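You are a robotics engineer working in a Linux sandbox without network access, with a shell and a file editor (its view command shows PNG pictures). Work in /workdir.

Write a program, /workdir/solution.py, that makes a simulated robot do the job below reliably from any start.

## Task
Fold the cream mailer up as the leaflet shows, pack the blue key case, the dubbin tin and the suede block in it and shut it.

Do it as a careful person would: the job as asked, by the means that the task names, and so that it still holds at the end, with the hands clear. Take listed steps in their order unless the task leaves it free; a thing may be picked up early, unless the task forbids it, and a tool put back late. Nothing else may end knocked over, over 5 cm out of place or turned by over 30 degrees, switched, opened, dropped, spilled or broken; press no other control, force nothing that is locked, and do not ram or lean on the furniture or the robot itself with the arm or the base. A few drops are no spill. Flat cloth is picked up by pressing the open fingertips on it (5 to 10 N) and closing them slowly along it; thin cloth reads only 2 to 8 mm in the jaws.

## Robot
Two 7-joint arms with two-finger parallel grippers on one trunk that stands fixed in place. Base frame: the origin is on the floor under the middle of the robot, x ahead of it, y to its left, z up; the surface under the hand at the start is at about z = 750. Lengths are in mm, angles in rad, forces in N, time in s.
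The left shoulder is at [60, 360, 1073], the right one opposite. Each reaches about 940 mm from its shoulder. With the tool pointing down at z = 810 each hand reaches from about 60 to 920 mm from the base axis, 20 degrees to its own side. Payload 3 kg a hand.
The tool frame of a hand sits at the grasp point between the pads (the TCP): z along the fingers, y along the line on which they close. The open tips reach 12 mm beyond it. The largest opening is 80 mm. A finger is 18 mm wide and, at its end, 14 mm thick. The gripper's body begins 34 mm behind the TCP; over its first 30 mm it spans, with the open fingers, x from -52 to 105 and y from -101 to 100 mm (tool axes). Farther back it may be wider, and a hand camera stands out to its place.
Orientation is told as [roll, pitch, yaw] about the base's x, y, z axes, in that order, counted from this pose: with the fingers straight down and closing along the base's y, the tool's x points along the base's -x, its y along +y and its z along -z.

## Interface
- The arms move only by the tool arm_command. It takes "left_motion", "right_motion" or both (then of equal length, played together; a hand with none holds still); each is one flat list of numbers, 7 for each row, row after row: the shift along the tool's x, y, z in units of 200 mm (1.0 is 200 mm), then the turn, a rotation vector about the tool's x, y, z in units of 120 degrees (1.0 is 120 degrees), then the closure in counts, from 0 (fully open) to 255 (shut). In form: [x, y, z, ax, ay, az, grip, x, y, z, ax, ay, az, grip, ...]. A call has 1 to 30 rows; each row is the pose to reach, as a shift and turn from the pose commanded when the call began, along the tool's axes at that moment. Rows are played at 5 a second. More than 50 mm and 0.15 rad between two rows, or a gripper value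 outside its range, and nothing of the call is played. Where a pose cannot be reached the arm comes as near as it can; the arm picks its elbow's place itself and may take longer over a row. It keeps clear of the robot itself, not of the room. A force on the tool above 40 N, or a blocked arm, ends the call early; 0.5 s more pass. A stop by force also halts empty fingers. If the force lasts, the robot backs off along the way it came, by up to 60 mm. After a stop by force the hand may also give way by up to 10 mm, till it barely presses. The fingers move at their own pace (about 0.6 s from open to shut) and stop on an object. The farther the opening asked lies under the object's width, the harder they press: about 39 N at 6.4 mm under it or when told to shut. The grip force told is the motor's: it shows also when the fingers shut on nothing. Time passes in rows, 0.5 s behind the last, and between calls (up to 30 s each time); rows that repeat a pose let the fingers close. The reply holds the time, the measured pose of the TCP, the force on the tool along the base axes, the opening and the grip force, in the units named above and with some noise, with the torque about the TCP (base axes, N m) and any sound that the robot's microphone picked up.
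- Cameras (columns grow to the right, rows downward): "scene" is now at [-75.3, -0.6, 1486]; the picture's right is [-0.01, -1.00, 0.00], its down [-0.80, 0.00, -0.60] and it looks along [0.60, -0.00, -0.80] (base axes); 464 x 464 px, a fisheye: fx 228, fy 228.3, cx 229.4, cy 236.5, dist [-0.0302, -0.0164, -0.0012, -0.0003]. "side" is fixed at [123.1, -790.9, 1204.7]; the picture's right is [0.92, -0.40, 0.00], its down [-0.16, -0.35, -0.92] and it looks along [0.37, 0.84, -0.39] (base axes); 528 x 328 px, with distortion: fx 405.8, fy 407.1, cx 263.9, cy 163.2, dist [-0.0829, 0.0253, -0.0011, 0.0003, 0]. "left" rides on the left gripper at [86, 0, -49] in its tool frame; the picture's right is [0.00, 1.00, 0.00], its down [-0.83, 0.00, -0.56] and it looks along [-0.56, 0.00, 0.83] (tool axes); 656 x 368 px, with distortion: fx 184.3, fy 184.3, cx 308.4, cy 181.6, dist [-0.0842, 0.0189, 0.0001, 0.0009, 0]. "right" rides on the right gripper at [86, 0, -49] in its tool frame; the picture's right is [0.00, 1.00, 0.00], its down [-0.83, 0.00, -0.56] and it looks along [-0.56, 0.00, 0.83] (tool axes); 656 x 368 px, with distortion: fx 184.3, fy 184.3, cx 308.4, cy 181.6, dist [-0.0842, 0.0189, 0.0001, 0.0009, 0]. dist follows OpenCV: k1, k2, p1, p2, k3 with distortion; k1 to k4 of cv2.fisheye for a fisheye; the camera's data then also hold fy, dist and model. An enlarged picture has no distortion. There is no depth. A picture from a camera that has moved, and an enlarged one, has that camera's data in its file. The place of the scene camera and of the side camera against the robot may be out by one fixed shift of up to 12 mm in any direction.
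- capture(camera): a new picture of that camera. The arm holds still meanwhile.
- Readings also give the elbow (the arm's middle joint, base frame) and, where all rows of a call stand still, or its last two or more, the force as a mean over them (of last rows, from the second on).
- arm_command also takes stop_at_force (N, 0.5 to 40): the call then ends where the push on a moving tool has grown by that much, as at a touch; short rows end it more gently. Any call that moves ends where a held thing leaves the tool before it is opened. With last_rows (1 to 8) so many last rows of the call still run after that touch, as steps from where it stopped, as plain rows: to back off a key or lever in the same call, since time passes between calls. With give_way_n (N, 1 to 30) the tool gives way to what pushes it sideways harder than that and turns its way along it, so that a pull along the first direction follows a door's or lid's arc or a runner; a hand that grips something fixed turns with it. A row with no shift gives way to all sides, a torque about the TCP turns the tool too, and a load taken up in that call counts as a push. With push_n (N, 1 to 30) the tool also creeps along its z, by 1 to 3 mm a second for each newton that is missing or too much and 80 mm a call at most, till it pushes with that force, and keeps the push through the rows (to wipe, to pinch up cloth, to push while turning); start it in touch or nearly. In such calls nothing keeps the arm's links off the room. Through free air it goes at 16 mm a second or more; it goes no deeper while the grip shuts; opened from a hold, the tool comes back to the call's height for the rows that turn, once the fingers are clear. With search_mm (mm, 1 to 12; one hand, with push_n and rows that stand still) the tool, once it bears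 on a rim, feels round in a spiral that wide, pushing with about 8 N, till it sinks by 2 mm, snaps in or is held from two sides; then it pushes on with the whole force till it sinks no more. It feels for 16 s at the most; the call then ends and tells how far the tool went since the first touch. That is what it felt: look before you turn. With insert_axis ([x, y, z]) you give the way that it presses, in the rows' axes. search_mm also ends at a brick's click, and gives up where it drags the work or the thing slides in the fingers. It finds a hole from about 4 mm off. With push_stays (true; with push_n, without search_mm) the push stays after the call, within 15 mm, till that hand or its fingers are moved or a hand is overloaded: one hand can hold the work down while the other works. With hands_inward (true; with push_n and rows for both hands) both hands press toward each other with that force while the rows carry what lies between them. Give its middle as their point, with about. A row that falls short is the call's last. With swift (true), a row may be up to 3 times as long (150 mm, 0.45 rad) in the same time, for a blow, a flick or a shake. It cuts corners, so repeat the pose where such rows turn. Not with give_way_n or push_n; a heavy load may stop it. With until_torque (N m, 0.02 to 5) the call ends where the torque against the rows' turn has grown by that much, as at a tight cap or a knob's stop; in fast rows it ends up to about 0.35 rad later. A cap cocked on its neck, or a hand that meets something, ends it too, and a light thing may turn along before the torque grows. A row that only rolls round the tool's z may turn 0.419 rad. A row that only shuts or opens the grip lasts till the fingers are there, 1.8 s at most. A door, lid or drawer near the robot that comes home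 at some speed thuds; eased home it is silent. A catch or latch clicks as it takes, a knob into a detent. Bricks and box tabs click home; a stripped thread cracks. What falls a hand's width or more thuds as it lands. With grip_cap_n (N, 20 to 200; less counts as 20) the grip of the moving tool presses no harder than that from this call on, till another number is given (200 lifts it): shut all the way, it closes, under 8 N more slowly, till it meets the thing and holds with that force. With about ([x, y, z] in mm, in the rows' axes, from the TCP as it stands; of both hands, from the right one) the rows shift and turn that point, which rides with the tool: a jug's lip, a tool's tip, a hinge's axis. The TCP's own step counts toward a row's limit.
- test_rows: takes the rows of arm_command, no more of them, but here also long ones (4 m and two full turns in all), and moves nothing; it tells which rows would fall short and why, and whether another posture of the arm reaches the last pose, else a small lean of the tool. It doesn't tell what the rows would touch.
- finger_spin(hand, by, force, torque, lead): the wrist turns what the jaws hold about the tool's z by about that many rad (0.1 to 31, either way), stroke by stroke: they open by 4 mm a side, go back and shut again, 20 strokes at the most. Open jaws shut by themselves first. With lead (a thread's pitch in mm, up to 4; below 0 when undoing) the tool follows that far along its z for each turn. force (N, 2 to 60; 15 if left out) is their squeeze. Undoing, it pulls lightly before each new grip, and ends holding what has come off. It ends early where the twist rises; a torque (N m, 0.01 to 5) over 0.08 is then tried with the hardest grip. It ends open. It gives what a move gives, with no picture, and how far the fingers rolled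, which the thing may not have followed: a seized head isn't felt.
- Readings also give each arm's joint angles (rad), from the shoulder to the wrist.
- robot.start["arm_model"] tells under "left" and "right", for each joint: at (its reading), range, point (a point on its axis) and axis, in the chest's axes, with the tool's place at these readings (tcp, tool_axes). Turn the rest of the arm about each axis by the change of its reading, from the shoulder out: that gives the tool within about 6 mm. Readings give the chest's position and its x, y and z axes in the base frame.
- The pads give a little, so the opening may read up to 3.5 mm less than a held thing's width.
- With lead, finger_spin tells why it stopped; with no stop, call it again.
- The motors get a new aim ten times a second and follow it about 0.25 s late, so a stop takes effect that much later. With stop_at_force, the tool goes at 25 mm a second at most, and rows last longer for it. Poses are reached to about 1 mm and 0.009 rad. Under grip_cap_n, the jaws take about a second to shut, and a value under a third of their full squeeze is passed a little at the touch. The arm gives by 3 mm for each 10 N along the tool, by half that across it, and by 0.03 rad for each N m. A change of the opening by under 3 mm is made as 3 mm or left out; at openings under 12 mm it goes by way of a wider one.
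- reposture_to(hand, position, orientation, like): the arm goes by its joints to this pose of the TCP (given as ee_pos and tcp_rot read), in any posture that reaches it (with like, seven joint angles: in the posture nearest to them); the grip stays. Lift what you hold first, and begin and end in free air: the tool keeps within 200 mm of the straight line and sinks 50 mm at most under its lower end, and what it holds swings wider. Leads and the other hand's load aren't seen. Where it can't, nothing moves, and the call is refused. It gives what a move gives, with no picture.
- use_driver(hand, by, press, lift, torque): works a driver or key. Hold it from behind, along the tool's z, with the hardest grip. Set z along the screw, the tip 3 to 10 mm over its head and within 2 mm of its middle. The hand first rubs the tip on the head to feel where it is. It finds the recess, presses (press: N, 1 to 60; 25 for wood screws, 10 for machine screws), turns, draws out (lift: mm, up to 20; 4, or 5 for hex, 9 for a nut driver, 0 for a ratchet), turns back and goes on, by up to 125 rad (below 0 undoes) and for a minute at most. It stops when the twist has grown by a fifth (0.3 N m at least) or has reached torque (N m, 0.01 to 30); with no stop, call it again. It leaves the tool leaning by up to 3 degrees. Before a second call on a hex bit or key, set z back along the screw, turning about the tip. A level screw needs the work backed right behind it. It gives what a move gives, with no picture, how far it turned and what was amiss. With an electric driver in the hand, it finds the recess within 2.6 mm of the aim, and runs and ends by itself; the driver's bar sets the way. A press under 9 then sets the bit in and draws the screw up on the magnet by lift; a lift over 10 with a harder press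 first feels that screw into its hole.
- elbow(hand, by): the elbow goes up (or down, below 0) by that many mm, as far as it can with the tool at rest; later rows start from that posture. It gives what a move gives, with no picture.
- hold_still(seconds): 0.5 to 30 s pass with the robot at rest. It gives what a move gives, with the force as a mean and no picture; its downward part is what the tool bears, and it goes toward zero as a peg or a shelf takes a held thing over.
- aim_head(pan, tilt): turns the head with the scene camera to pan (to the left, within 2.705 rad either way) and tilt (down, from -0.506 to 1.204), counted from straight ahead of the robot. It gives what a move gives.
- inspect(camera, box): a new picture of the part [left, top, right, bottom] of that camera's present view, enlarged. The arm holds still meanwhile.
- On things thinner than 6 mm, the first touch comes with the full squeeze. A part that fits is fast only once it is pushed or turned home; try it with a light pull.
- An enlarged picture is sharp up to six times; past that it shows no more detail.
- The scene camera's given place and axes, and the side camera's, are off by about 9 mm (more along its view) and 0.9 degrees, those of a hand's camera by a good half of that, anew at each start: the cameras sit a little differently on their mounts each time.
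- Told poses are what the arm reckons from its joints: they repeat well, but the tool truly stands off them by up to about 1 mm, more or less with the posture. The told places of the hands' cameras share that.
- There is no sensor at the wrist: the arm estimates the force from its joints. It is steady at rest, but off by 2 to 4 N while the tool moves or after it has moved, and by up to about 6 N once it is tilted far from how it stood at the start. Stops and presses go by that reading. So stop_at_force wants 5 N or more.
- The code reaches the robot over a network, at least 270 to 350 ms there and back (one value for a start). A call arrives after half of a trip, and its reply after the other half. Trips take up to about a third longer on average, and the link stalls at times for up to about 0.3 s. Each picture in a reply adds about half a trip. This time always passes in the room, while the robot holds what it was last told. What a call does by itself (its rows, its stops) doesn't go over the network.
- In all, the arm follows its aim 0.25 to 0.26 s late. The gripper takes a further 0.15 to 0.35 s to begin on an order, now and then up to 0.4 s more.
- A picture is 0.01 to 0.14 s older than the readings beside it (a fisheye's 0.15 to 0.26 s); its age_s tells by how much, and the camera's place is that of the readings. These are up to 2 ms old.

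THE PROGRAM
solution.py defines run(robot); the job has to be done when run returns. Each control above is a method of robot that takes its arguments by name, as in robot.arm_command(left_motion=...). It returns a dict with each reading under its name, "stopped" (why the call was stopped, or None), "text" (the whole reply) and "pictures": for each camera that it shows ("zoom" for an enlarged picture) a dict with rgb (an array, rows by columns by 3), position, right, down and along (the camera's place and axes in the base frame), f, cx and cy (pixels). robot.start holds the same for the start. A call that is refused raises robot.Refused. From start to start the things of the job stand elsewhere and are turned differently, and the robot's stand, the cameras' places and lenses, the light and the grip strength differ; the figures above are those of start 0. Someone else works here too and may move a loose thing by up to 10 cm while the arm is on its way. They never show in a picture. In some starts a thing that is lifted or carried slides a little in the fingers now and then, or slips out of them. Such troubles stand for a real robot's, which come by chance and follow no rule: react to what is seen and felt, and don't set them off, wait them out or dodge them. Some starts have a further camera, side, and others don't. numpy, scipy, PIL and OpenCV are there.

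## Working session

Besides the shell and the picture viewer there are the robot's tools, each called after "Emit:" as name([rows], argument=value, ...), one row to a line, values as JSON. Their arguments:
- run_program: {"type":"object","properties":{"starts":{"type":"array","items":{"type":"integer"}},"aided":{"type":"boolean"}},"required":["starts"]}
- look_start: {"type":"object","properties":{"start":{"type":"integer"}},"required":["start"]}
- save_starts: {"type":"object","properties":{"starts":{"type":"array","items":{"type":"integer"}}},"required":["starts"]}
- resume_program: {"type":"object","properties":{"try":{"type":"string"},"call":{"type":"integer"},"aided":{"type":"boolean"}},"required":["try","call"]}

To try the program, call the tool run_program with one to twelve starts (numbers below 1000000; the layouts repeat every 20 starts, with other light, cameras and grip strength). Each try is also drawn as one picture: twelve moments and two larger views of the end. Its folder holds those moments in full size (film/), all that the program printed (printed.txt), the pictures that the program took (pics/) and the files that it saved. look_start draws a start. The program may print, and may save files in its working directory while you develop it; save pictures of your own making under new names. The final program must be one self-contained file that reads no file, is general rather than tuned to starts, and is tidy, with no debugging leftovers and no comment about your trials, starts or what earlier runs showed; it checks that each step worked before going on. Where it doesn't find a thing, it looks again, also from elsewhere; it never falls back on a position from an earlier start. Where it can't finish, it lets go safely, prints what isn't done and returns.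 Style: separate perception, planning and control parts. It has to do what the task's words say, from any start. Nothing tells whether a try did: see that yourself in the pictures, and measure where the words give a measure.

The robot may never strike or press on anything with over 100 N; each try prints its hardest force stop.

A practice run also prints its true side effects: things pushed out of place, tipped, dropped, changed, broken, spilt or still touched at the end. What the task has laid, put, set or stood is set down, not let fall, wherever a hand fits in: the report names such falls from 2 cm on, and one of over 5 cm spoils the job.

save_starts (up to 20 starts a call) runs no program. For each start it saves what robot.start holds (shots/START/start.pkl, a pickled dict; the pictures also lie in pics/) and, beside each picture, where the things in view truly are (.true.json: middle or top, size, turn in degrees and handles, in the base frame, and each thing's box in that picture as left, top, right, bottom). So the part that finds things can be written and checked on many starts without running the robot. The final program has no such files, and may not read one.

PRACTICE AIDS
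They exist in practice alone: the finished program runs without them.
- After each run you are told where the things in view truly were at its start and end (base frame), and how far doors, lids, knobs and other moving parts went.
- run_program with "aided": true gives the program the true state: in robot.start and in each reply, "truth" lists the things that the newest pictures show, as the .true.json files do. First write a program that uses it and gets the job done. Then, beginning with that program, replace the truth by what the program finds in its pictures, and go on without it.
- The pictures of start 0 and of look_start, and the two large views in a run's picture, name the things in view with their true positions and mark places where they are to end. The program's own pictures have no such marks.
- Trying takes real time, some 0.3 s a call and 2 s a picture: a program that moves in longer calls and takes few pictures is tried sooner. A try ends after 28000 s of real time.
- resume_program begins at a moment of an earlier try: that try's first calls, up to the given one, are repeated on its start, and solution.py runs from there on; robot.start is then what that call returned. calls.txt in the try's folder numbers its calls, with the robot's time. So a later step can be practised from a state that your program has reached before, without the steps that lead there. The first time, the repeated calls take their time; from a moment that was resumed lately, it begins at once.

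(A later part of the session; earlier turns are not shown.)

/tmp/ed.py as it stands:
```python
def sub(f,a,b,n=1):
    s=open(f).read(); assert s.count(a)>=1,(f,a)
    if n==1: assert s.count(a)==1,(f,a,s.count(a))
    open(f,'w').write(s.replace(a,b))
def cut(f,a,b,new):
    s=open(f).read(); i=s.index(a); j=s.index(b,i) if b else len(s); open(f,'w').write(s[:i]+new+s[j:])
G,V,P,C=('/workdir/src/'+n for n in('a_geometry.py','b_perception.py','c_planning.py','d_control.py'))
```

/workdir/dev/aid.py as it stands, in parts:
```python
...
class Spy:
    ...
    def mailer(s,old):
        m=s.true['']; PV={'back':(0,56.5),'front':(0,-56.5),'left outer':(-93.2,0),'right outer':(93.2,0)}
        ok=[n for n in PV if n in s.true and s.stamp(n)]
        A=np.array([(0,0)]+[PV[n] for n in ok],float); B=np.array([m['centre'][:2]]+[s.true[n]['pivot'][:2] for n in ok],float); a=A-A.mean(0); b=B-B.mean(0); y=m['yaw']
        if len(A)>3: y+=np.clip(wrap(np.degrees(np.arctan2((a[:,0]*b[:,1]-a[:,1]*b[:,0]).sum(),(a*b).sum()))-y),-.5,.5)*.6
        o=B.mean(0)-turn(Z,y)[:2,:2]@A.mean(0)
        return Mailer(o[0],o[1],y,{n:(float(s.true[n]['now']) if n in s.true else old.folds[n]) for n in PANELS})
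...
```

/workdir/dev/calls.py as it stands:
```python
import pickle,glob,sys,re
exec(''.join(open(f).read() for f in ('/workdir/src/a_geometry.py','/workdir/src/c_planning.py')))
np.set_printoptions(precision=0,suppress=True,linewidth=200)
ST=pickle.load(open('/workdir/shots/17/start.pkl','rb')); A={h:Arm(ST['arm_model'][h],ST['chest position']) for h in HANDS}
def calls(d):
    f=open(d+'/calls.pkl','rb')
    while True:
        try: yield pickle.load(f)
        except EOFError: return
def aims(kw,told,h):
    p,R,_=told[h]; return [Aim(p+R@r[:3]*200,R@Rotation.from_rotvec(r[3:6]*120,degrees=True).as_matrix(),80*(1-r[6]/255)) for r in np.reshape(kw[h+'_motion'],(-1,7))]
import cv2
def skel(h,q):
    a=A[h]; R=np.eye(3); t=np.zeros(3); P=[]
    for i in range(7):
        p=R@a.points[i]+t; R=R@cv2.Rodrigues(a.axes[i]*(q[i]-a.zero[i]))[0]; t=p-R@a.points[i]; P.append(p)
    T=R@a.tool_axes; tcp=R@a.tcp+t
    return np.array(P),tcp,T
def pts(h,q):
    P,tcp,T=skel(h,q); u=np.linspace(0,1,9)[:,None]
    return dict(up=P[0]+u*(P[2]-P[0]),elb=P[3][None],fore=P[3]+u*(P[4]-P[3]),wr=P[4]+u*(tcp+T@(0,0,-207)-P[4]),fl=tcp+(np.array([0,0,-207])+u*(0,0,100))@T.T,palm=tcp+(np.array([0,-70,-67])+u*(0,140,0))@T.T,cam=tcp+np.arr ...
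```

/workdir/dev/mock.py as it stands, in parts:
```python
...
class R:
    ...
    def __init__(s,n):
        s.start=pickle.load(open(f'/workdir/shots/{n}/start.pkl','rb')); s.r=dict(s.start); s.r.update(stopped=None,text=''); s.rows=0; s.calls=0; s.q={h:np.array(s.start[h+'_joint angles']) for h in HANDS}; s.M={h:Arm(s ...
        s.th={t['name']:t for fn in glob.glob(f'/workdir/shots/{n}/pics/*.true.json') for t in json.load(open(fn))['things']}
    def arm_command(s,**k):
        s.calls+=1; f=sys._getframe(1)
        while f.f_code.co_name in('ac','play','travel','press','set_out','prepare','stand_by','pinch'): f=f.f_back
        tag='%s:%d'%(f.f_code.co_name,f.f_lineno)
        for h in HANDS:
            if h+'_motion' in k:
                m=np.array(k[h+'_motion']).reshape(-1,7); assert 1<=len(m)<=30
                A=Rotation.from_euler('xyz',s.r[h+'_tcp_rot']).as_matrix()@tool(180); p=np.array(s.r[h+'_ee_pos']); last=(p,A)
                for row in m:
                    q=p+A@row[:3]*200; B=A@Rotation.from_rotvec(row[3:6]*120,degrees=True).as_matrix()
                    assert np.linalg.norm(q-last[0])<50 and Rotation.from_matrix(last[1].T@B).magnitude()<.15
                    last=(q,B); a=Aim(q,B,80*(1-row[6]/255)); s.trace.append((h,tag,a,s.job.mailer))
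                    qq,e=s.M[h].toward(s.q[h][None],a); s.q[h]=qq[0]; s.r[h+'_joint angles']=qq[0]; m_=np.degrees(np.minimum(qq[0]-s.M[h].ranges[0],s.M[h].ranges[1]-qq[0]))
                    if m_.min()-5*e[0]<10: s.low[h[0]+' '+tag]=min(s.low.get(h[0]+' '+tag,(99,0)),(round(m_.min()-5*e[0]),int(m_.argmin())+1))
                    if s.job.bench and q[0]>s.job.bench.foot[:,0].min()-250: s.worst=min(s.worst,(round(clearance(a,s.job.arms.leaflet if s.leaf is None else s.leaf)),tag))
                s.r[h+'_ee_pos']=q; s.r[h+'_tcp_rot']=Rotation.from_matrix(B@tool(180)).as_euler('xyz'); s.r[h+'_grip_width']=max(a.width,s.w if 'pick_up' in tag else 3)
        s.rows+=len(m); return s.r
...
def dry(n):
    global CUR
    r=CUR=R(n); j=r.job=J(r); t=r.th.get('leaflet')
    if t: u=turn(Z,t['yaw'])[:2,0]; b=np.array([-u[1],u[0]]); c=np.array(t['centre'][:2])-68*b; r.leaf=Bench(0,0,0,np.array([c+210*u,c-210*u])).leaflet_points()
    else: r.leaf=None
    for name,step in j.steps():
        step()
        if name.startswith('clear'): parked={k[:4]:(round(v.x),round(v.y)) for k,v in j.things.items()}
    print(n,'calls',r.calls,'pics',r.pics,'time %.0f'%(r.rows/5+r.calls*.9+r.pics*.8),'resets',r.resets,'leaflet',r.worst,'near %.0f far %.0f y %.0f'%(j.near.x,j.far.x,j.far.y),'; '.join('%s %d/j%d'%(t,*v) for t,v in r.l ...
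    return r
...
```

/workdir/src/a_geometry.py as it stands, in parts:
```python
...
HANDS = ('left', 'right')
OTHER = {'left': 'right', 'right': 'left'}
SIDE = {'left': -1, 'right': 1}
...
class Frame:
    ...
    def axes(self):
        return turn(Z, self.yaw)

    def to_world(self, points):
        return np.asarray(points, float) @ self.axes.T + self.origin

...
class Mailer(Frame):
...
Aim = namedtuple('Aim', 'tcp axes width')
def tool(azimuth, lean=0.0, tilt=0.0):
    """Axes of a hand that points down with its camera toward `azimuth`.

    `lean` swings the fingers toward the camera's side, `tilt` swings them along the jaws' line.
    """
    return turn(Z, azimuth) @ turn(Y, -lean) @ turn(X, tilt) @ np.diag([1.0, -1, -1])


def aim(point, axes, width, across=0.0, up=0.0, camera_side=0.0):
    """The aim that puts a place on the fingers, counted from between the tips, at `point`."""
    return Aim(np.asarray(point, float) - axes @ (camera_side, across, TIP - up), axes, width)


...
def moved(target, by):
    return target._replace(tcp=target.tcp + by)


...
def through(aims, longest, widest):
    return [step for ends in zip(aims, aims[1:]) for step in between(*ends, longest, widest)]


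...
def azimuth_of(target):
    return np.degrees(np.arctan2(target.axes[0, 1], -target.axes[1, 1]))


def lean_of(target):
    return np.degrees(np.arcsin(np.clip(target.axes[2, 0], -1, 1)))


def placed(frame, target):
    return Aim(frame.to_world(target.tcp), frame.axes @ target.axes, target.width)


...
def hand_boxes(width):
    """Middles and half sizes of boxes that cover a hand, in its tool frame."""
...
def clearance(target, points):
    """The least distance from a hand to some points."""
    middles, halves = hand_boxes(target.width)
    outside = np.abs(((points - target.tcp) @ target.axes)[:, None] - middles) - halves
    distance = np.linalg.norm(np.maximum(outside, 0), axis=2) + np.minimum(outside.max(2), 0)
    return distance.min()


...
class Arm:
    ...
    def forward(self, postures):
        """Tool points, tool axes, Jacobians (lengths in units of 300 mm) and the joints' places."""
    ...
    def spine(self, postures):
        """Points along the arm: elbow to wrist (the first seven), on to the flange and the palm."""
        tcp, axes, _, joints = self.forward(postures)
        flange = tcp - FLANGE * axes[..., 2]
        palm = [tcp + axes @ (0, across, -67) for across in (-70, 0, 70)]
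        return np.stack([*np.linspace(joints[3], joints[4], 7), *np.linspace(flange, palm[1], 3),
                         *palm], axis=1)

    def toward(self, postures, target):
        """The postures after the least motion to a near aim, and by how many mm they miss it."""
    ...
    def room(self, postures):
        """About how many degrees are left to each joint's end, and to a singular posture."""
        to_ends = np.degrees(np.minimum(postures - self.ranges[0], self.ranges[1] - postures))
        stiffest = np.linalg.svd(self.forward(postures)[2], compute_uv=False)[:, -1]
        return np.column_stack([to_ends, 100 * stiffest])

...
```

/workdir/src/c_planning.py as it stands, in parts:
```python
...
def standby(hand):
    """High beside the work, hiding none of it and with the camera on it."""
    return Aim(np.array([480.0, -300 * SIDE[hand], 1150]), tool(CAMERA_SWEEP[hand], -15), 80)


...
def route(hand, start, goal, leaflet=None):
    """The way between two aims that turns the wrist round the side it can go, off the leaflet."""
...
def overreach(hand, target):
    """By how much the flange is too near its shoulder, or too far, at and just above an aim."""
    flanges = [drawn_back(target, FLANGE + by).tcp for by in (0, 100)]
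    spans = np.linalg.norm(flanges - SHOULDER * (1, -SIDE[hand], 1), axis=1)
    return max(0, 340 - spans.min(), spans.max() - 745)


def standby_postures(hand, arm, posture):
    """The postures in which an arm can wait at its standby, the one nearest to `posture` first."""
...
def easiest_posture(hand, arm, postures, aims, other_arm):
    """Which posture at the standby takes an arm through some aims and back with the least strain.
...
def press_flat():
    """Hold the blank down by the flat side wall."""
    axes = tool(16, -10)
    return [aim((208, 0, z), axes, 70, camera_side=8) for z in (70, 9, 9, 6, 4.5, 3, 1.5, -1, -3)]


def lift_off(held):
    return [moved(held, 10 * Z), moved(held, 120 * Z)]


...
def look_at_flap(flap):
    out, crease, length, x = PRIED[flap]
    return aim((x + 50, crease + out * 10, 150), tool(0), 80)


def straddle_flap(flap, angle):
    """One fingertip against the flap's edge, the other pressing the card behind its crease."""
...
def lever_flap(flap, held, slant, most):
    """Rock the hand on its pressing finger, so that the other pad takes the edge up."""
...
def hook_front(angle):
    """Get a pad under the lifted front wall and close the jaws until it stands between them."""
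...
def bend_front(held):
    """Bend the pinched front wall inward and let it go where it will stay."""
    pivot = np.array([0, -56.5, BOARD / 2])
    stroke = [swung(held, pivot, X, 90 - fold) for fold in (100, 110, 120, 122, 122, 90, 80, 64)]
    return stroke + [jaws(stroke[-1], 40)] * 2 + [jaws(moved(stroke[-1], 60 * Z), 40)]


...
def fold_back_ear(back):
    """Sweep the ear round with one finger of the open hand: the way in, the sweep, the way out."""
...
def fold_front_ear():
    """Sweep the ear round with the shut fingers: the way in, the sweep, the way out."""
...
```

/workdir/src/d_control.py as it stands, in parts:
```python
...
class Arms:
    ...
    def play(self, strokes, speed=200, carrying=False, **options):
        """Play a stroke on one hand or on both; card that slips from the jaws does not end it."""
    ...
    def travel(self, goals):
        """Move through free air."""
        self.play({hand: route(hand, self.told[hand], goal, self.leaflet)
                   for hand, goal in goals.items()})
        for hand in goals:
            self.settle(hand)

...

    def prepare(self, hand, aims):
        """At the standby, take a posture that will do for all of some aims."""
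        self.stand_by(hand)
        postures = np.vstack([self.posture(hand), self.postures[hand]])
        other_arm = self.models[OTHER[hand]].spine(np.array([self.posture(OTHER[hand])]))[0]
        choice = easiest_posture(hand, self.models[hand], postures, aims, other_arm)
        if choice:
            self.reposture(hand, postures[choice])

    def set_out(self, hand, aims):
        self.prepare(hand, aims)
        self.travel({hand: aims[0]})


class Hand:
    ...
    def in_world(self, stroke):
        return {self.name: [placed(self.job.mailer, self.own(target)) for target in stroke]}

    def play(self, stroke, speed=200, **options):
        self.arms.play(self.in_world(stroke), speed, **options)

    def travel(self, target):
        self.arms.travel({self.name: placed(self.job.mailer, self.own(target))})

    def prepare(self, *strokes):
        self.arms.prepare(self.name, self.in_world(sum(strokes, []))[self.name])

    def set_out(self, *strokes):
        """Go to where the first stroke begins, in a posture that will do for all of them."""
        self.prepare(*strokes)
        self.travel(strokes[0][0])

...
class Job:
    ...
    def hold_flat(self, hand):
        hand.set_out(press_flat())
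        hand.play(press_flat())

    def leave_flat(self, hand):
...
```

```bash
cd /workdir; cat > /tmp/p2.py <<'E'
exec(open('/tmp/ed.py').read())
sub(P,"axes = tool(16, -10)\n    return [aim((208, 0, z), axes, 70, camera_side=8) for z in (70, 9, 9, 6, 4.5, 3, 1.5, -1, -3)]",
"axes = tool(0, -12)\n    return [aim((211, 0, z), axes, 70, camera_side=8) for z in (70, 9, 9, 6, 4.5, 3, 1.5, 0, -1.5)]")
sub(C,'''    def prepare(self, hand, aims):
        """At the standby, take a posture that will do for all of some aims."""
''','''    def prepare(self, hand, aims, keep_off=()):
        """At the standby, take a posture that will do for all of some aims."""
''')
sub(C,"choice = easiest_posture(hand, self.models[hand], postures, aims, other_arm)","choice = easiest_posture(hand, self.models[hand], postures, aims,\n                                 np.array([*other_arm, *keep_off]))")
sub(C,'''        hand.set_out(press_flat())
        hand.play(press_flat())
''','''        stroke = hand.in_world(press_flat())[hand.name]
        self.arms.prepare(hand.name, stroke, over_floor(self.mailer))
        hand.travel(press_flat()[0])
        hand.play(press_flat())
        hand.play([moved(hand.held, np.clip((hand.push - 17) / 2.6, -4, 3) * Z)] * 2)
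''')
sub(P,'def lift_off(held):','''def over_floor(mailer):
    """The space that a hand needs to work over the middle of the mailer."""
    return mailer.to_world([(x, y, z) for x in (-40, 40) for y in (-120, -40, 40)
                            for z in (220, 320, 420)])


def lift_off(held):''')
s=open('dev/mock.py').read()
s=s.replace("                    if s.job.bench and","""                    S=s.M[h].spine(qq)[0]; D=np.linalg.norm(S[:,None]-s.M[OTHER[h]].spine(s.q[OTHER[h]][None])[0],axis=-1); k_=h[0]+' '+tag
                    if D.min()<182: s.gap[k_]=min(s.gap.get(k_,(999,)),(round(D.min()),*map(int,np.unravel_index(D.argmin(),D.shape))))
                    if S[0,0]<-170 or S[6,0]<135: s.gap[k_+' body']=(round(S[0,0]),round(S[6,0]))
                    if s.job.bench and""").replace("s.low={};","s.low={}; s.gap={};").replace("for t,v in r.low.items()))","for t,v in r.low.items()),'| GAP','; '.join('%s %s'%(t,'/'.join(map(str,v))) for t,v in r.gap.items()))").replace("m_.min()-5*e[0]<10","m_.min()-5*e[0]<7")
open('dev/mock.py','w').write(s)
E
python3 /tmp/p2.py; export OPENBLAS_NUM_THREADS=1; (python3 dev/mock.py 17 0 2 4 6 > /tmp/m1.txt 2>&1 &  python3 dev/mock.py 18 19 9 10 11 > /tmp/m2.txt 2>&1; wait); cat /tmp/m1.txt /tmp/m2.txt | cut -c1-900
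```

```text
17 calls 203 pics 74 time 649 resets 19 leaflet (3, 'pick_up:1372') near 349 far 475 y 0 r lever:1428 1/j4; r lever:1434 -51/j4; r hook:1490 -226/j4 | GAP r survey:1334 180/10/12; l survey:1334 181/10/12; r sweep:1544 182/12/9; l sweep:1544 182/10/9; r roll_and_lock:1578 169/12/9; l roll_and_lock:1577 143/10/10; l roll_and_lock:1578 101/10/10; l roll_and_lock:1580 122/10/10; l roll_and_lock:1582 122/10/10; l roll_and_lock:1583 123/10/10; l roll_and_lock:1591 122/10/10; l shut:1703 172/12/12; l shut:1704 173/12/12; r shut:1705 177/12/12
0 calls 196 pics 74 time 634 resets 19 leaflet (32, 'lever:1428') near 304 far 427 y 0 l hold_flat:1474 7/j4; r crease:1502 7/j4; l leave_flat:1479 5/j4; l leave_flat:1480 6/j4; r draw:1458 6/j4; r sweep:1542 6/j4; l sweep:1542 6/j4 | GAP r survey:1334 180/10/12; l survey:1334 181/10/12; r sweep:1544 182/12/9; l sweep:1544 182/10/9; r roll_and_lock:1578 169/12/9; l roll_and_lock:1577 143/10/10; l roll_and_lock:1578 101/10/10; l roll_and_lock:1580 122/10/10; l roll_and_lock:1582 122/10/10; l roll_and_lock:1583 123/10/10; l roll_and_lock:1591 122/10/10; l shut:1703 172/12/12; l shut:1704 173/12/12; r shut:1705 177/12/12
2 calls 210 pics 74 time 668 resets 19 leaflet (15, 'pick_up:1372') near 299 far 441 y 0 l hold_flat:1474 7/j4; r crease:1502 6/j4; l leave_flat:1479 5/j4; l leave_flat:1480 5/j4 | GAP r survey:1334 180/10/12; l survey:1334 181/10/12; r sweep:1544 182/12/9; l sweep:1544 182/10/9; r roll_and_lock:1578 169/12/9; l roll_and_lock:1577 143/10/10; l roll_and_lock:1578 101/10/10; l roll_and_lock:1580 122/10/10; l roll_and_lock:1582 122/10/10; l roll_and_lock:1583 123/10/10; l roll_and_lock:1591 122/10/10; l shut:1703 172/12/12; l shut:1704 173/12/12; r shut:1705 177/12/12
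4 calls 203 pics 74 time 651 resets 15 leaflet (17, 'swing:1519') near 381 far 490 y 0  | GAP r survey:1334 180/10/12; l survey:1334 181/10/12; r sweep:1544 182/12/9; l sweep:1544 182/10/9; r roll_and_lock:1578 169/12/9; l roll_and_lock:1577 143/10/10; l roll_and_lock:1578 101/10/10; l roll_and_lock:1580 122/10/10; l roll_and_lock:1582 122/10/10; l roll_and_lock:1583 123/10/10; l roll_and_lock:1591 122/10/10; l shut:1703 172/12/12; l shut:1704 173/12/12; r shut:1705 177/12/12
6 calls 210 pics 74 time 667 resets 14 leaflet (3, 'swing:1519') near 367 far 490 y 48 l leave_flat:1479 7/j4 | GAP r survey:1334 180/10/12; l survey:1334 181/10/12; r sweep:1544 182/12/9; l sweep:1544 182/10/9; r roll_and_lock:1578 169/12/9; l roll_and_lock:1577 143/10/10; l roll_and_lock:1578 101/10/10; l roll_and_lock:1580 122/10/10; l roll_and_lock:1582 122/10/10; l roll_and_lock:1583 123/10/10; l roll_and_lock:1591 122/10/10; l roll_and_lock:1593 182/10/9; l shut:1703 172/12/12; l shut:1704 173/12/12; r shut:1705 177/12/12
18 calls 210 pics 74 time 664 resets 18 leaflet (-6, 'park:1389') near 430 far 490 y 20  | GAP r survey:1334 180/10/12; l survey:1334 181/10/12; r sweep:1544 182/12/9; l sweep:1544 182/10/9; r roll_and_lock:1578 169/12/9; l roll_and_lock:1577 143/10/10; l roll_and_lock:1578 101/10/10; l roll_and_lock:1580 122/10/10; l roll_and_lock:1582 122/10/10; l roll_and_lock:1583 123/10/10; l roll_and_lock:1591 122/10/10; l shut:1703 172/12/12; l shut:1704 173/12/12; r shut:1705 177/12/12
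19 calls 215 pics 78 time 689 resets 14 leaflet (31, 'draw:1460') near 430 far 490 y 0  | GAP r survey:1334 180/10/12; l survey:1334 181/10/12; r sweep:1544 182/12/9; l sweep:1544 182/10/9; r roll_and_lock:1578 169/12/9; l roll_and_lock:1577 143/10/10; l roll_and_lock:1578 101/10/10; l roll_and_lock:1580 122/10/10; l roll_and_lock:1582 122/10/10; l roll_and_lock:1583 123/10/10; l roll_and_lock:1591 122/10/10; l shut:1703 172/12/12; l shut:1704 173/12/12; r shut:1705 177/12/12
9 calls 211 pics 74 time 670 resets 16 leaflet (25, 'swing:1519') near 374 far 490 y 96 l draw:1458 6/j4 | GAP r survey:1334 180/10/12; l survey:1334 181/10/12; r sweep:1544 182/12/9; l sweep:1544 182/10/9; r roll_and_lock:1578 169/12/9; l roll_and_lock:1577 143/10/10; l roll_and_lock:1578 101/10/10; l roll_and_lock:1580 122/10/10; l roll_and_lock:1582 122/10/10; l roll_and_lock:1583 123/10/10; l roll_and_lock:1591 122/10/10; l roll_and_lock:1593 178/10/9; l shut:1703 172/12/12; l shut:1704 173/12/12; r shut:1705 177/12/12
10 calls 204 pics 74 time 656 resets 20 leaflet (12, 'park:1389') near 336 far 461 y 0 l leave_flat:1479 7/j4 | GAP r survey:1334 180/10/12; l survey:1334 181/10/12; r sweep:1544 182/12/9; l sweep:1544 182/10/9; r roll_and_lock:1578 169/12/9; l roll_and_lock:1577 143/10/10; l roll_and_lock:1578 101/10/10; l roll_and_lock:1580 122/10/10; l roll_and_lock:1582 122/10/10; l roll_and_lock:1583 123/10/10; l roll_and_lock:1591 122/10/10; l shut:1703 172/12/12; l shut:1704 173/12/12; r shut:1705 177/12/12
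11 calls 211 pics 74 time 672 resets 19 leaflet (55, 'swing:1519') near 430 far 490 y 0 r hook:1491 3/j7 | GAP r survey:1334 180/10/12; l survey:1334 181/10/12; r sweep:1544 182/12/9; l sweep:1544 182/10/9; r roll_and_lock:1578 169/12/9; l roll_and_lock:1577 143/10/10; l roll_and_lock:1578 101/10/10; l roll_and_lock:1580 122/10/10; l roll_and_lock:1582 122/10/10; l roll_and_lock:1583 123/10/10; l roll_and_lock:1591 122/10/10; l shut:1703 172/12/12; l shut:1704 173/12/12; r shut:1705 177/12/12
```

```bash
cd /workdir; cat > /tmp/q.py <<'E'
exec(open('dev/calls.py').read())
def box(a):
    m,hf=hand_boxes(a.width); m,hf=m[:3],hf[:3]
    g=np.array([(x,y,z) for x in np.linspace(-1,1,5) for y in np.linspace(-1,1,7) for z in np.linspace(-1,1,3)])
    return np.vstack([(mm+g*h)@a.axes.T+a.tcp for mm,h in zip(m,hf)])
for d in ('29','24','39'):
    for c in calls('runs/045_start'+d):
        r=c[5]
        if c[1]!='arm_command': continue
        q={h:np.array([r[h+'_joint angles']]) for h in HANDS}
        S={h:A[h].spine(q[h])[0] for h in HANDS}
        D=np.linalg.norm(S['left'][:,None]-S['right'],axis=-1)
        T={h:Aim(A[h].forward(q[h])[0][0],A[h].forward(q[h])[1][0],40) for h in HANDS}
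        if D.min()<175: print(d,c[0],[k[0] for k in c[2] if 'motion' in k],'%.0f'%D.min(),*np.unravel_index(D.argmin(),D.shape),'box %.0f'%clearance(T['left'],box(T['right'])),'wrists %.0f'%D[6,6],'fl %.0f'%D[7,7],'w-f %.0f %.0f'%(D[6,7],D[7,6]),'MEET' if 'other arm' in r['text'] else '')
E
python3 /tmp/q.py | cut -c1-400
```

```text
29 107 ['r'] 164 12 10 box 64 wrists 366 fl 206 w-f 280 292 
29 108 ['r'] 163 12 10 box 63 wrists 367 fl 205 w-f 280 292 
29 109 ['r'] 162 12 10 box 63 wrists 367 fl 204 w-f 280 291 
29 110 ['r'] 161 12 10 box 62 wrists 366 fl 203 w-f 280 291 
29 111 ['r'] 161 12 10 box 61 wrists 366 fl 203 w-f 280 290 
29 172 ['r'] 163 12 12 box 72 wrists 249 fl 277 w-f 240 308 
29 195 ['l'] 164 10 10 box 72 wrists 362 fl 278 w-f 364 280 
29 263 ['l'] 144 10 10 box 44 wrists 242 fl 313 w-f 290 287 
29 264 ['l'] 120 10 10 box 25 wrists 248 fl 264 w-f 293 245 
29 265 ['l'] 120 10 10 box 25 wrists 248 fl 262 w-f 292 244 
29 266 ['l'] 121 10 10 box 25 wrists 248 fl 263 w-f 292 244 
29 267 ['l'] 120 10 10 box 24 wrists 248 fl 262 w-f 292 244 
29 268 ['l'] 120 10 10 box 25 wrists 248 fl 262 w-f 292 244 
29 269 ['l'] 157 10 10 box 58 wrists 270 fl 290 w-f 322 261 
24 97 ['r'] 163 12 10 box 63 wrists 321 fl 205 w-f 290 247 
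24 98 ['r'] 162 12 10 box 62 wrists 318 fl 204 w-f 289 243 
24 99 ['r'] 161 12 10 box 61 wrists 316 fl 203 w-f 289 240 
24 100 ['r'] 161 12 10 box 61 wrists 314 fl 203 w-f 289 239 
24 162 ['r'] 174 12 12 box 73 wrists 255 fl 280 w-f 265 296 MEET
24 195 ['l'] 162 10 10 box 71 wrists 263 fl 275 w-f 294 270 
24 204 ['l'] 138 10 9 box 42 wrists 236 fl 242 w-f 287 217 MEET
24 205 ['l'] 139 10 9 box 42 wrists 236 fl 242 w-f 287 218 
24 206 ['l'] 146 10 8 box 48 wrists 243 fl 248 w-f 294 222 MEET
24 215 ['l'] 143 10 12 box 49 wrists 249 fl 272 w-f 316 226 
24 224 ['l'] 161 10 9 box 64 wrists 249 fl 289 w-f 297 266 MEET
24 225 ['l'] 163 10 9 box 66 wrists 250 fl 291 w-f 299 268 
24 234 ['l'] 161 10 10 box 62 wrists 253 fl 293 w-f 282 290 MEET
24 235 ['l'] 163 10 10 box 63 wrists 254 fl 294 w-f 283 291 
39 123 ['r'] 167 12 10 box 65 wrists 262 fl 208 w-f 199 288 
39 131 ['r'] 162 12 10 box 62 wrists 233 fl 208 w-f 197 270 MEET
39 132 ['r'] 162 12 10 box 62 wrists 231 fl 207 w-f 196 269 
39 139 ['l'] 171 12 10 box 71 wrists 277 fl 216 w-f 232 284 
39 140 ['r'] 172 12 10 box 72 wrists 279 fl 217 w-f 233 285 
```

```bash
cd /workdir; python3 - <<'E'
s=open('dev/mock.py').read()
s=s.replace("if D.min()<182: s.gap[k_]=min(s.gap.get(k_,(999,)),(round(D.min()),*map(int,np.unravel_index(D.argmin(),D.shape))))","D[7:,7:]=999\n                    if D.min()<200: s.gap[k_]=min(s.gap.get(k_,(999,)),(round(D.min()),*map(int,np.unravel_index(D.argmin(),D.shape))))\n                    s.elb[k_]=min(s.elb.get(k_,999),round(-SIDE[h]*S[0,1]))")
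s=s.replace("s.gap={};","s.gap={}; s.elb={};").replace("for t,v in r.gap.items()))","for t,v in r.gap.items()),'| ELB',' '.join('%s %d'%x for x in r.elb.items() if x[1]<170))")
open('dev/mock.py','w').write(s)
E
cat > /tmp/q.py <<'E'
import sys; sys.argv=['x']
exec(open('dev/mock.py').read())
np.set_printoptions(precision=0,suppress=True,linewidth=200)
for n in (17,18):
    r=dry(n); j=r.job
    print({k:(v['centre'],v['yaw']) for k,v in r.th.items() if 'mailer ' not in k}); print(j.bench, r.leaf[0],r.leaf[-27])
    last=None
    for h,t,a,m in r.trace:
        c=clearance(a,r.leaf) if a.tcp[0]>j.bench.foot[:,0].min()-250 else 99
        if (c<8 or 'lever' in t and n==17) and t!=last: print(h,t,a.tcp,'%.0f %.0f'%(azimuth_of(a),lean_of(a)),round(c),round(clearance(a,j.arms.leaflet)),round(overreach(h,a))); last=t
E
python3 /tmp/q.py | cut -c1-900
```

```text
17 calls 203 pics 74 time 649 resets 19 leaflet (3, 'pick_up:1372') near 349 far 475 y 0 r lever:1428 1/j4; r lever:1434 -51/j4; r hook:1490 -226/j4 | GAP l roll_and_lock:1578 193/7/6; l roll_and_lock:1591 186/10/6; l roll_and_lock:1593 189/10/6 | ELB r lever:1433 112 r lever:1434 112 r hook:1490 126 r hook:1491 103 r hook:1492 162 r sweep:1542 151 r sweep:1543 88 r sweep:1544 80 r sweep:1545 80 r sweep:1546 130 l sweep:1542 142 l sweep:1543 85 l sweep:1544 72 l sweep:1545 71 l sweep:1546 113 l roll_and_lock:1578 162
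{'cream mailer': ([403.0, 3.0, 751.0], -91.0), 'blue key case': ([623.0, 300.0, 758.0], -105.0), 'dubbin tin': ([423.0, -266.0, 758.0], 6.0), 'suede block': ([618.0, -174.0, 758.0], -155.0), 'leaflet': ([775.0, -69.0, 895.0], -100.0)}
Bench(front=np.float64(274.0), right=np.float64(-416.0), left=np.float64(416.0), foot=array([[ 686., -273.],
       [ 768.,  157.]])) [ 672. -264.  750.] [744. 150. 750.]
right pick_up:1372 [ 612. -160.  782.] -65 35 7 25 0
right park:1389 [ 615. -168.  777.] -65 35 5 21 0
right lever:1428 [331.   6. 883.] -91 -0 99 326 0
right lever:1430 [327.  39. 746.] -91 0 99 307 0
right lever:1431 [327.  39. 746.] -91 0 99 307 0
right lever:1433 [328.  39. 747.] -91 -0 99 306 0
right lever:1434 [335.  39. 764.] -91 0 99 275 0
right lever:1428 [331.   6. 883.] -91 0 99 325 0
right lever:1430 [328.  39. 747.] -91 0 99 306 0
right lever:1431 [328.  39. 747.] -91 0 99 306 0
right lever:1433 [328.  39. 747.] -91 0 99 305 0
right lever:1434 [340.  39. 769.] -91 0 99 232 0
right lever:1428 [591. -13. 883.] -90 -0 51 70 0
right lever:1430 [593.  20. 746.] -90 0 29 48 0
right lever:1431 [593.  20. 746.] -90 0 29 48 0
right lever:1433 [592.  20. 747.] -90 0 31 50 0
right lever:1434 [585.  20. 763.] -90 -0 69 88 0
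right lever:1428 [591. -13. 883.] -90 -0 51 70 0
right lever:1430 [592.  20. 746.] -90 -0 29 48 0
right lever:1431 [592.  20. 746.] -90 -0 29 48 0
right lever:1433 [592.  20. 747.] -90 -0 31 50 0
right lever:1434 [581.  20. 768.] -90 -0 87 105 0
18 calls 210 pics 74 time 664 resets 18 leaflet (-6, 'park:1389') near 430 far 490 y 20  | GAP l roll_and_lock:1578 198/7/6; l roll_and_lock:1591 190/10/6; l roll_and_lock:1593 192/10/6 | ELB r lever:1433 114 r lever:1434 114 r hook:1491 120 r sweep:1542 129 r sweep:1543 79 r sweep:1544 70 r sweep:1545 69 r sweep:1546 114 l sweep:1542 143 l sweep:1543 82 l sweep:1544 77 l sweep:1545 79 l sweep:1546 122 l shut:1707 82 l shut:1708 81 l shut:1709 166
{'cream mailer': ([456.0, 34.0, 751.0], -75.0), 'blue key case': ([694.0, 280.0, 758.0], 79.0), 'dubbin tin': ([724.0, -172.0, 758.0], 80.0), 'suede block': ([613.0, -211.0, 758.0], 58.0)}Traceback (most recent call last):
  File "/tmp/q.py", line 6, in <module>
    print({k:(v['centre'],v['yaw']) for k,v in r.th.items() if 'mailer ' not in k}); print(j.bench, r.leaf[0],r.leaf[-27])
                                                                                                    ~~~~~~^^^
TypeError: 'NoneType' object is not subscriptable
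```

```bash
cd /workdir; cat > /tmp/q2.py <<'E'
exec(open('dev/calls.py').read())
def table(hand,aims,other=None,rows=None):
    arm=A[hand]; P=standby_postures(hand,arm,ST[hand+'_joint angles'])
    way=(route(hand, standby(hand), aims[0]) + through(aims, 40, 10)+ route(hand, aims[-1], standby(hand)))
    mv=P; room=999; ms=0; el=999; wx=999; ex=999
    for s in way:
        mv,miss=arm.toward(mv,s); room=np.minimum(room,arm.room(mv)); ms=np.maximum(ms,miss); S=arm.spine(mv); el=np.minimum(el,-SIDE[hand]*S[:,0,1]); wx=np.minimum(wx,S[:,6,0]); ex=np.minimum(ex,S[:,0,0])
    order=list(range(len(P)-2,0,-2))+[0]+list(range(2,len(P),2))
    for i in order[::rows or 2]: print(i,np.degrees(P[i]),room[i],'miss %.0f elbow y %.0f x %.0f wrist x %.0f'%(ms[i],el[i],ex[i],wx[i]))
if __name__=='__main__':
    m=Mailer(403,3,-91)
    st,sl=straddle_flap('front',0); 
    for nm,ai in (('pry',[look_at_flap('front')]+st+lever_flap('front',st[-1],0,32)),('hook',[look_at_flap('front')]+hook_front(20)+bend_front(hook_front(20)[-1]))):
        print(nm); table('right',[placed(m,a) for a in ai])
    m=Mailer(470,0,-90)
    for nm,ai in (('back ear',sum(fold_back_ear(70),[])),('front ear',sum(fold_front_ear(),[]))):
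        print(nm); table('right',[placed(m,a) for a in ai])
E
python3 /tmp/q2.py
```

```text
pry
23 [ 90. -73. -58. 130. -45.  90. -40.] [-8. 27. 41. 26. 85. 76. 98. 40.] miss 0 elbow y 329 x 113 wrist x 329
19 [ 81. -60. -57. 131. -35.  81. -49.] [-31.  40.  19.  24. 106.  58. 108.  17.] miss 6 elbow y 255 x 68 wrist x 298
15 [ 70. -48. -53. 133. -24.  75. -59.] [ 60.  52. 112.  23. 123.  49. 136.  23.] miss 0 elbow y 136 x 20 wrist x 232
11 [ 58. -38. -46. 133. -13.  71. -68.] [ 84.  61. 120.  22. 134.  46. 125.  28.] miss 0 elbow y 159 x 7 wrist x 248
7 [ 44. -32. -35. 134.  -3.  70. -77.] [101.  67. 131.  22. 144.  45. 117.  28.] miss 0 elbow y 176 x 2 wrist x 265
3 [ 29. -27. -23. 134.   5.  70. -84.] [113.  63. 127.  22. 140.  46. 111.  27.] miss 0 elbow y 193 x 1 wrist x 276
0 [ 13. -25.  -9. 134.  12.  71. -90.] [127.  57.  99.  22. 127.  49. 103.  24.] miss 0 elbow y 213 x -9 wrist x 280
4 [ -3. -25.   5. 133.  18.  72. -95.] [ 54.  51.  37.  23. 113.  54. 112.  22.] miss 0 elbow y 238 x -20 wrist x 279
8 [ -20.  -26.   18.  133.   24.   75. -100.] [ 57.  48.  39.  23. 109.  56. 110.   5.] miss 99 elbow y 247 x -32 wrist x 272
12 [ -36.  -30.   31.  132.   30.   78. -106.] [ 76.  55.  29.  25.  97.  63. 101.  17.] miss 54 elbow y 98 x -52 wrist x 221
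16 [ -51.  -36.   42.  131.   38.   83. -112.] [88. 38. 44. 26. 81. 81. 93. 41.] miss 0 elbow y 67 x -92 wrist x 219
20 [ -65.  -45.   50.  130.   46.   91. -119.] [91. 21. 54. 28. 71. 82. 85. 51.] miss 0 elbow y 47 x -132 wrist x 219
24 [ -77.  -56.   54.  128.   54.  101. -126.] [80.  6. 60. 29. 63. 70. 78. 54.] miss 0 elbow y 39 x -148 wrist x 220
hook
23 [ 90. -73. -58. 130. -45.  90. -40.] [-20.  27.  35.  19.  67.  60.  75.  13.] miss 89 elbow y 278 x 95 wrist x 290
19 [ 81. -60. -57. 131. -35.  81. -49.] [-54.  40. -41.  14.  78.  49.  75.  17.] miss 5 elbow y 212 x -5 wrist x 280
15 [ 70. -48. -53. 133. -24.  75. -59.] [-11.  52.  -2.  15. 121.  34. 111.  21.] miss 1 elbow y 107 x -41 wrist x 190
11 [ 58. -38. -46. 133. -13.  71. -68.] [-25.  61. -16.  14. 132.  32. 116.  15.] miss 1 elbow y 114 x -28 wrist x 213
7 [ 44. -32. -35. 134.  -3.  70. -77.] [-33.  63. -24.  14. 131.  33. 119.  13.] miss 128 elbow y 121 x -21 wrist x 241
3 [ 29. -27. -23. 134.   5.  70. -84.] [ 66.  44. 108.  17. 113.  37.  95.  19.] miss 1 elbow y 134 x 1 wrist x 268
0 [ 13. -25.  -9. 134.  12.  71. -90.] [ 88.  57. 115.  15.  92.  45.  80.  19.] miss 1 elbow y 164 x -9 wrist x 279
4 [ -3. -25.   5. 133.  18.  72. -95.] [112.  52. 115.  14.  82.  49.  76.  19.] miss 1 elbow y 194 x -20 wrist x 279
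8 [ -20.  -26.   18.  133.   24.   75. -100.] [125.  47.  77.  14.  79.  49.  75.   9.] miss 56 elbow y 210 x -32 wrist x 272
12 [ -36.  -30.   31.  132.   30.   78. -106.] [ 73.  48.  29.  18.  95.  44. 105.  21.] miss 0 elbow y 94 x -80 wrist x 171
16 [ -51.  -36.   42.  131.   38.   83. -112.] [84. 30. 43. 20. 77. 63. 98. 31.] miss 0 elbow y 63 x -142 wrist x 168
20 [ -65.  -45.   50.  130.   46.   91. -119.] [91. 12. 52. 21. 67. 80. 90. 41.] miss 0 elbow y 44 x -178 wrist x 168
24 [ -77.  -56.   54.  128.   54.  101. -126.] [85. -3. 55. 21. 60. 72. 82. 49.] miss 0 elbow y 36 x -184 wrist x 168
back ear
23 [ 90. -73. -58. 130. -45.  90. -40.] [23.  9. 51. 27. 52. 75. 34. 39.] miss 0 elbow y 498 x 136 wrist x 406
19 [ 81. -60. -57. 131. -35.  81. -49.] [ 8. 29. 37. 24. 62. 44. 30. 16.] miss 0 elbow y 410 x 97 wrist x 388
15 [ 70. -48. -53. 133. -24.  75. -59.] [-67.  46. -27.  20. 125.  20.  92.  14.] miss 0 elbow y 198 x -5 wrist x 339
11 [ 58. -38. -46. 133. -13.  71. -68.] [-81.  58. -44.  20. 116.  20. 108.  13.] miss 1 elbow y 169 x 8 wrist x 331
7 [ 44. -32. -35. 134.  -3.  70. -77.] [66. 40. 94. 21. 60. 49. 58. 11.] miss 6 elbow y 111 x 28 wrist x 330
3 [ 29. -27. -23. 134.   5.  70. -84.] [ 86.  56. 114.  20.  62.  41.  61.  14.] miss 2 elbow y 139 x 20 wrist x 330
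0 [ 13. -25.  -9. 134.  12.  71. -90.] [ 92.  65. 124.  20.  63.  35.  65.  11.] miss 1 elbow y 153 x 16 wrist x 330
4 [ -3. -25.   5. 133.  18.  72. -95.] [ 95.  67. 128.  20.  64.  32.  70.   8.] miss 1 elbow y 159 x 14 wrist x 331
8 [ -20.  -26.   18.  133.   24.   75. -100.] [102.  43.  56.  32.  26. -52. -10.   6.] miss 0 elbow y 244 x 15 wrist x 399
12 [ -36.  -30.   31.  132.   30.   78. -106.] [ 95.  59. 105.  20.  89.  17.  85.   7.] miss 3 elbow y 159 x 14 wrist x 331
16 [ -51.  -36.   42.  131.   38.   83. -112.] [ 97.  60.  98.  20. 104.  19.  87.  11.] miss 1 elbow y 163 x 11 wrist x 331
20 [ -65.  -45.   50.  130.   46.   91. -119.] [52. 54. 27. 21. 58. 52. 56. 10.] miss 2 elbow y 95 x -8 wrist x 331
24 [ -77.  -56.   54.  128.   54.  101. -126.] [65. 41. 46. 24. 53. 73. 56. 35.] miss 0 elbow y 63 x -14 wrist x 333
front ear
23 [ 90. -73. -58. 130. -45.  90. -40.] [11. 26. 23. 11. 29. 31. -5.  9.] miss 54 elbow y 412 x 91 wrist x 321
19 [ 81. -60. -57. 131. -35.  81. -49.] [  86.   40.  107.    9.  -33.  -40. -100.   11.] miss 3 elbow y 225 x 50 wrist x 306
15 [ 70. -48. -53. 133. -24.  75. -59.] [ 97.  51. 112.   6. -22. -41. -83.  11.] miss 1 elbow y 259 x 21 wrist x 288
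11 [ 58. -38. -46. 133. -13.  71. -68.] [67. 30. 42.  4. 29. 32. -5.  6.] miss 94 elbow y 306 x 2 wrist x 274
7 [ 44. -32. -35. 134.  -3.  70. -77.] [ 12.  59.  -0.   4.  -1. -42. -50.   9.] miss 3 elbow y 149 x -11 wrist x 257
3 [ 29. -27. -23. 134.   5.  70. -84.] [ -6.  61. -18.   4.  -3. -42. -56.   9.] miss 2 elbow y 157 x -22 wrist x 240
0 [ 13. -25.  -9. 134.  12.  71. -90.] [-14.  61. -26.   4.  -3. -42. -57.   8.] miss 26 elbow y 163 x -32 wrist x 229
4 [ -3. -25.   5. 133.  18.  72. -95.] [-113.   30. -138.    6.   93.   -4.   43.    9.] miss 38 elbow y 169 x -42 wrist x 219
8 [ -20.  -26.   18.  133.   24.   75. -100.] [-116.   33. -138.    9.  103.    0.   57.    7.] miss 5 elbow y 183 x -54 wrist x 211
12 [ -36.  -30.   31.  132.   30.   78. -106.] [83. 45. 42. 11. 36. 52. 99. 20.] miss 0 elbow y 80 x -76 wrist x 213
16 [ -51.  -36.   42.  131.   38.   83. -112.] [91. 29. 48. 12. 33. 71. 91. 33.] miss 0 elbow y 52 x -135 wrist x 213
20 [ -65.  -45.   50.  130.   46.   91. -119.] [86. 13. 50. 12. 28. 77. 82. 41.] miss 0 elbow y 38 x -168 wrist x 212
24 [ -77.  -56.   54.  128.   54.  101. -126.] [73. -5. 49. 11. 23. 62. 75. 43.] miss 0 elbow y 33 x -180 wrist x 212
```

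```bash
cd /workdir; cat > /tmp/q.py <<'E'
import sys; sys.argv=['x']
exec(open('dev/mock.py').read())
np.set_printoptions(precision=0,suppress=True,linewidth=200)
_a=R.arm_command; _r=R.reposture_to
def ac(s,**k):
    r=_a(s,**k); t=s.trace[-1][1]
    if t[:4] in('leve','hook'): print(t,np.degrees(s.q['right']),s.M['right'].room(s.q['right'][None])[0,-1].round())
    if t.startswith('draw'): sys.exit()
    return r
def rp(s,hand,like,**k): print('rep',hand,np.degrees(like)); return _r(s,hand,like)
R.arm_command=ac; R.reposture_to=rp
dry(17)
E
python3 /tmp/q.py | cut -c1-900
```

```text
rep right [ 13. -25.  -9. 134.  12.  71. -90.]
hook:1486 [ 20. -26. -15. 134.   9.  70. -87.] 51.0
rep right [ -3. -25.   5. 133.  18.  72. -95.]
hook:1486 [  3.  -2.  49. 147.   3.  34. -40.] 25.0
lever:1428 [ 20.  33.  30. 135. -47.  22.   1.] 30.0
lever:1430 [ 21.  35.  28. 134. -48.  21.   2.] 29.0
lever:1431 [ 21.  35.  28. 134. -48.  21.   2.] 29.0
lever:1433 [ -1.  46.  47. 127. -24.  41. -26.] 48.0
lever:1434 [-19.  -5.  72. 147.   8.  34. -43.] 14.0
lever:1428 [ 12.  36.  36. 134. -52.  25.   3.] 32.0
lever:1430 [ 14.  37.  35. 133. -53.  25.   4.] 31.0
lever:1431 [ 14.  37.  35. 133. -53.  25.   4.] 31.0
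lever:1433 [ -7.  53.  53. 122. -25.  51. -27.] 46.0
lever:1434 [-51.   7. 102. 148. -13.  34. -28.] 12.0
hook:1490 [-81. -33. 142. 134.  48.  27. -69.] 33.0
hook:1491 [-48. -40. 120. 144.  44.  11. -51.] 29.0
hook:1492 [-33. -19.  88. 146.  31.  39. -60.] 21.0
```

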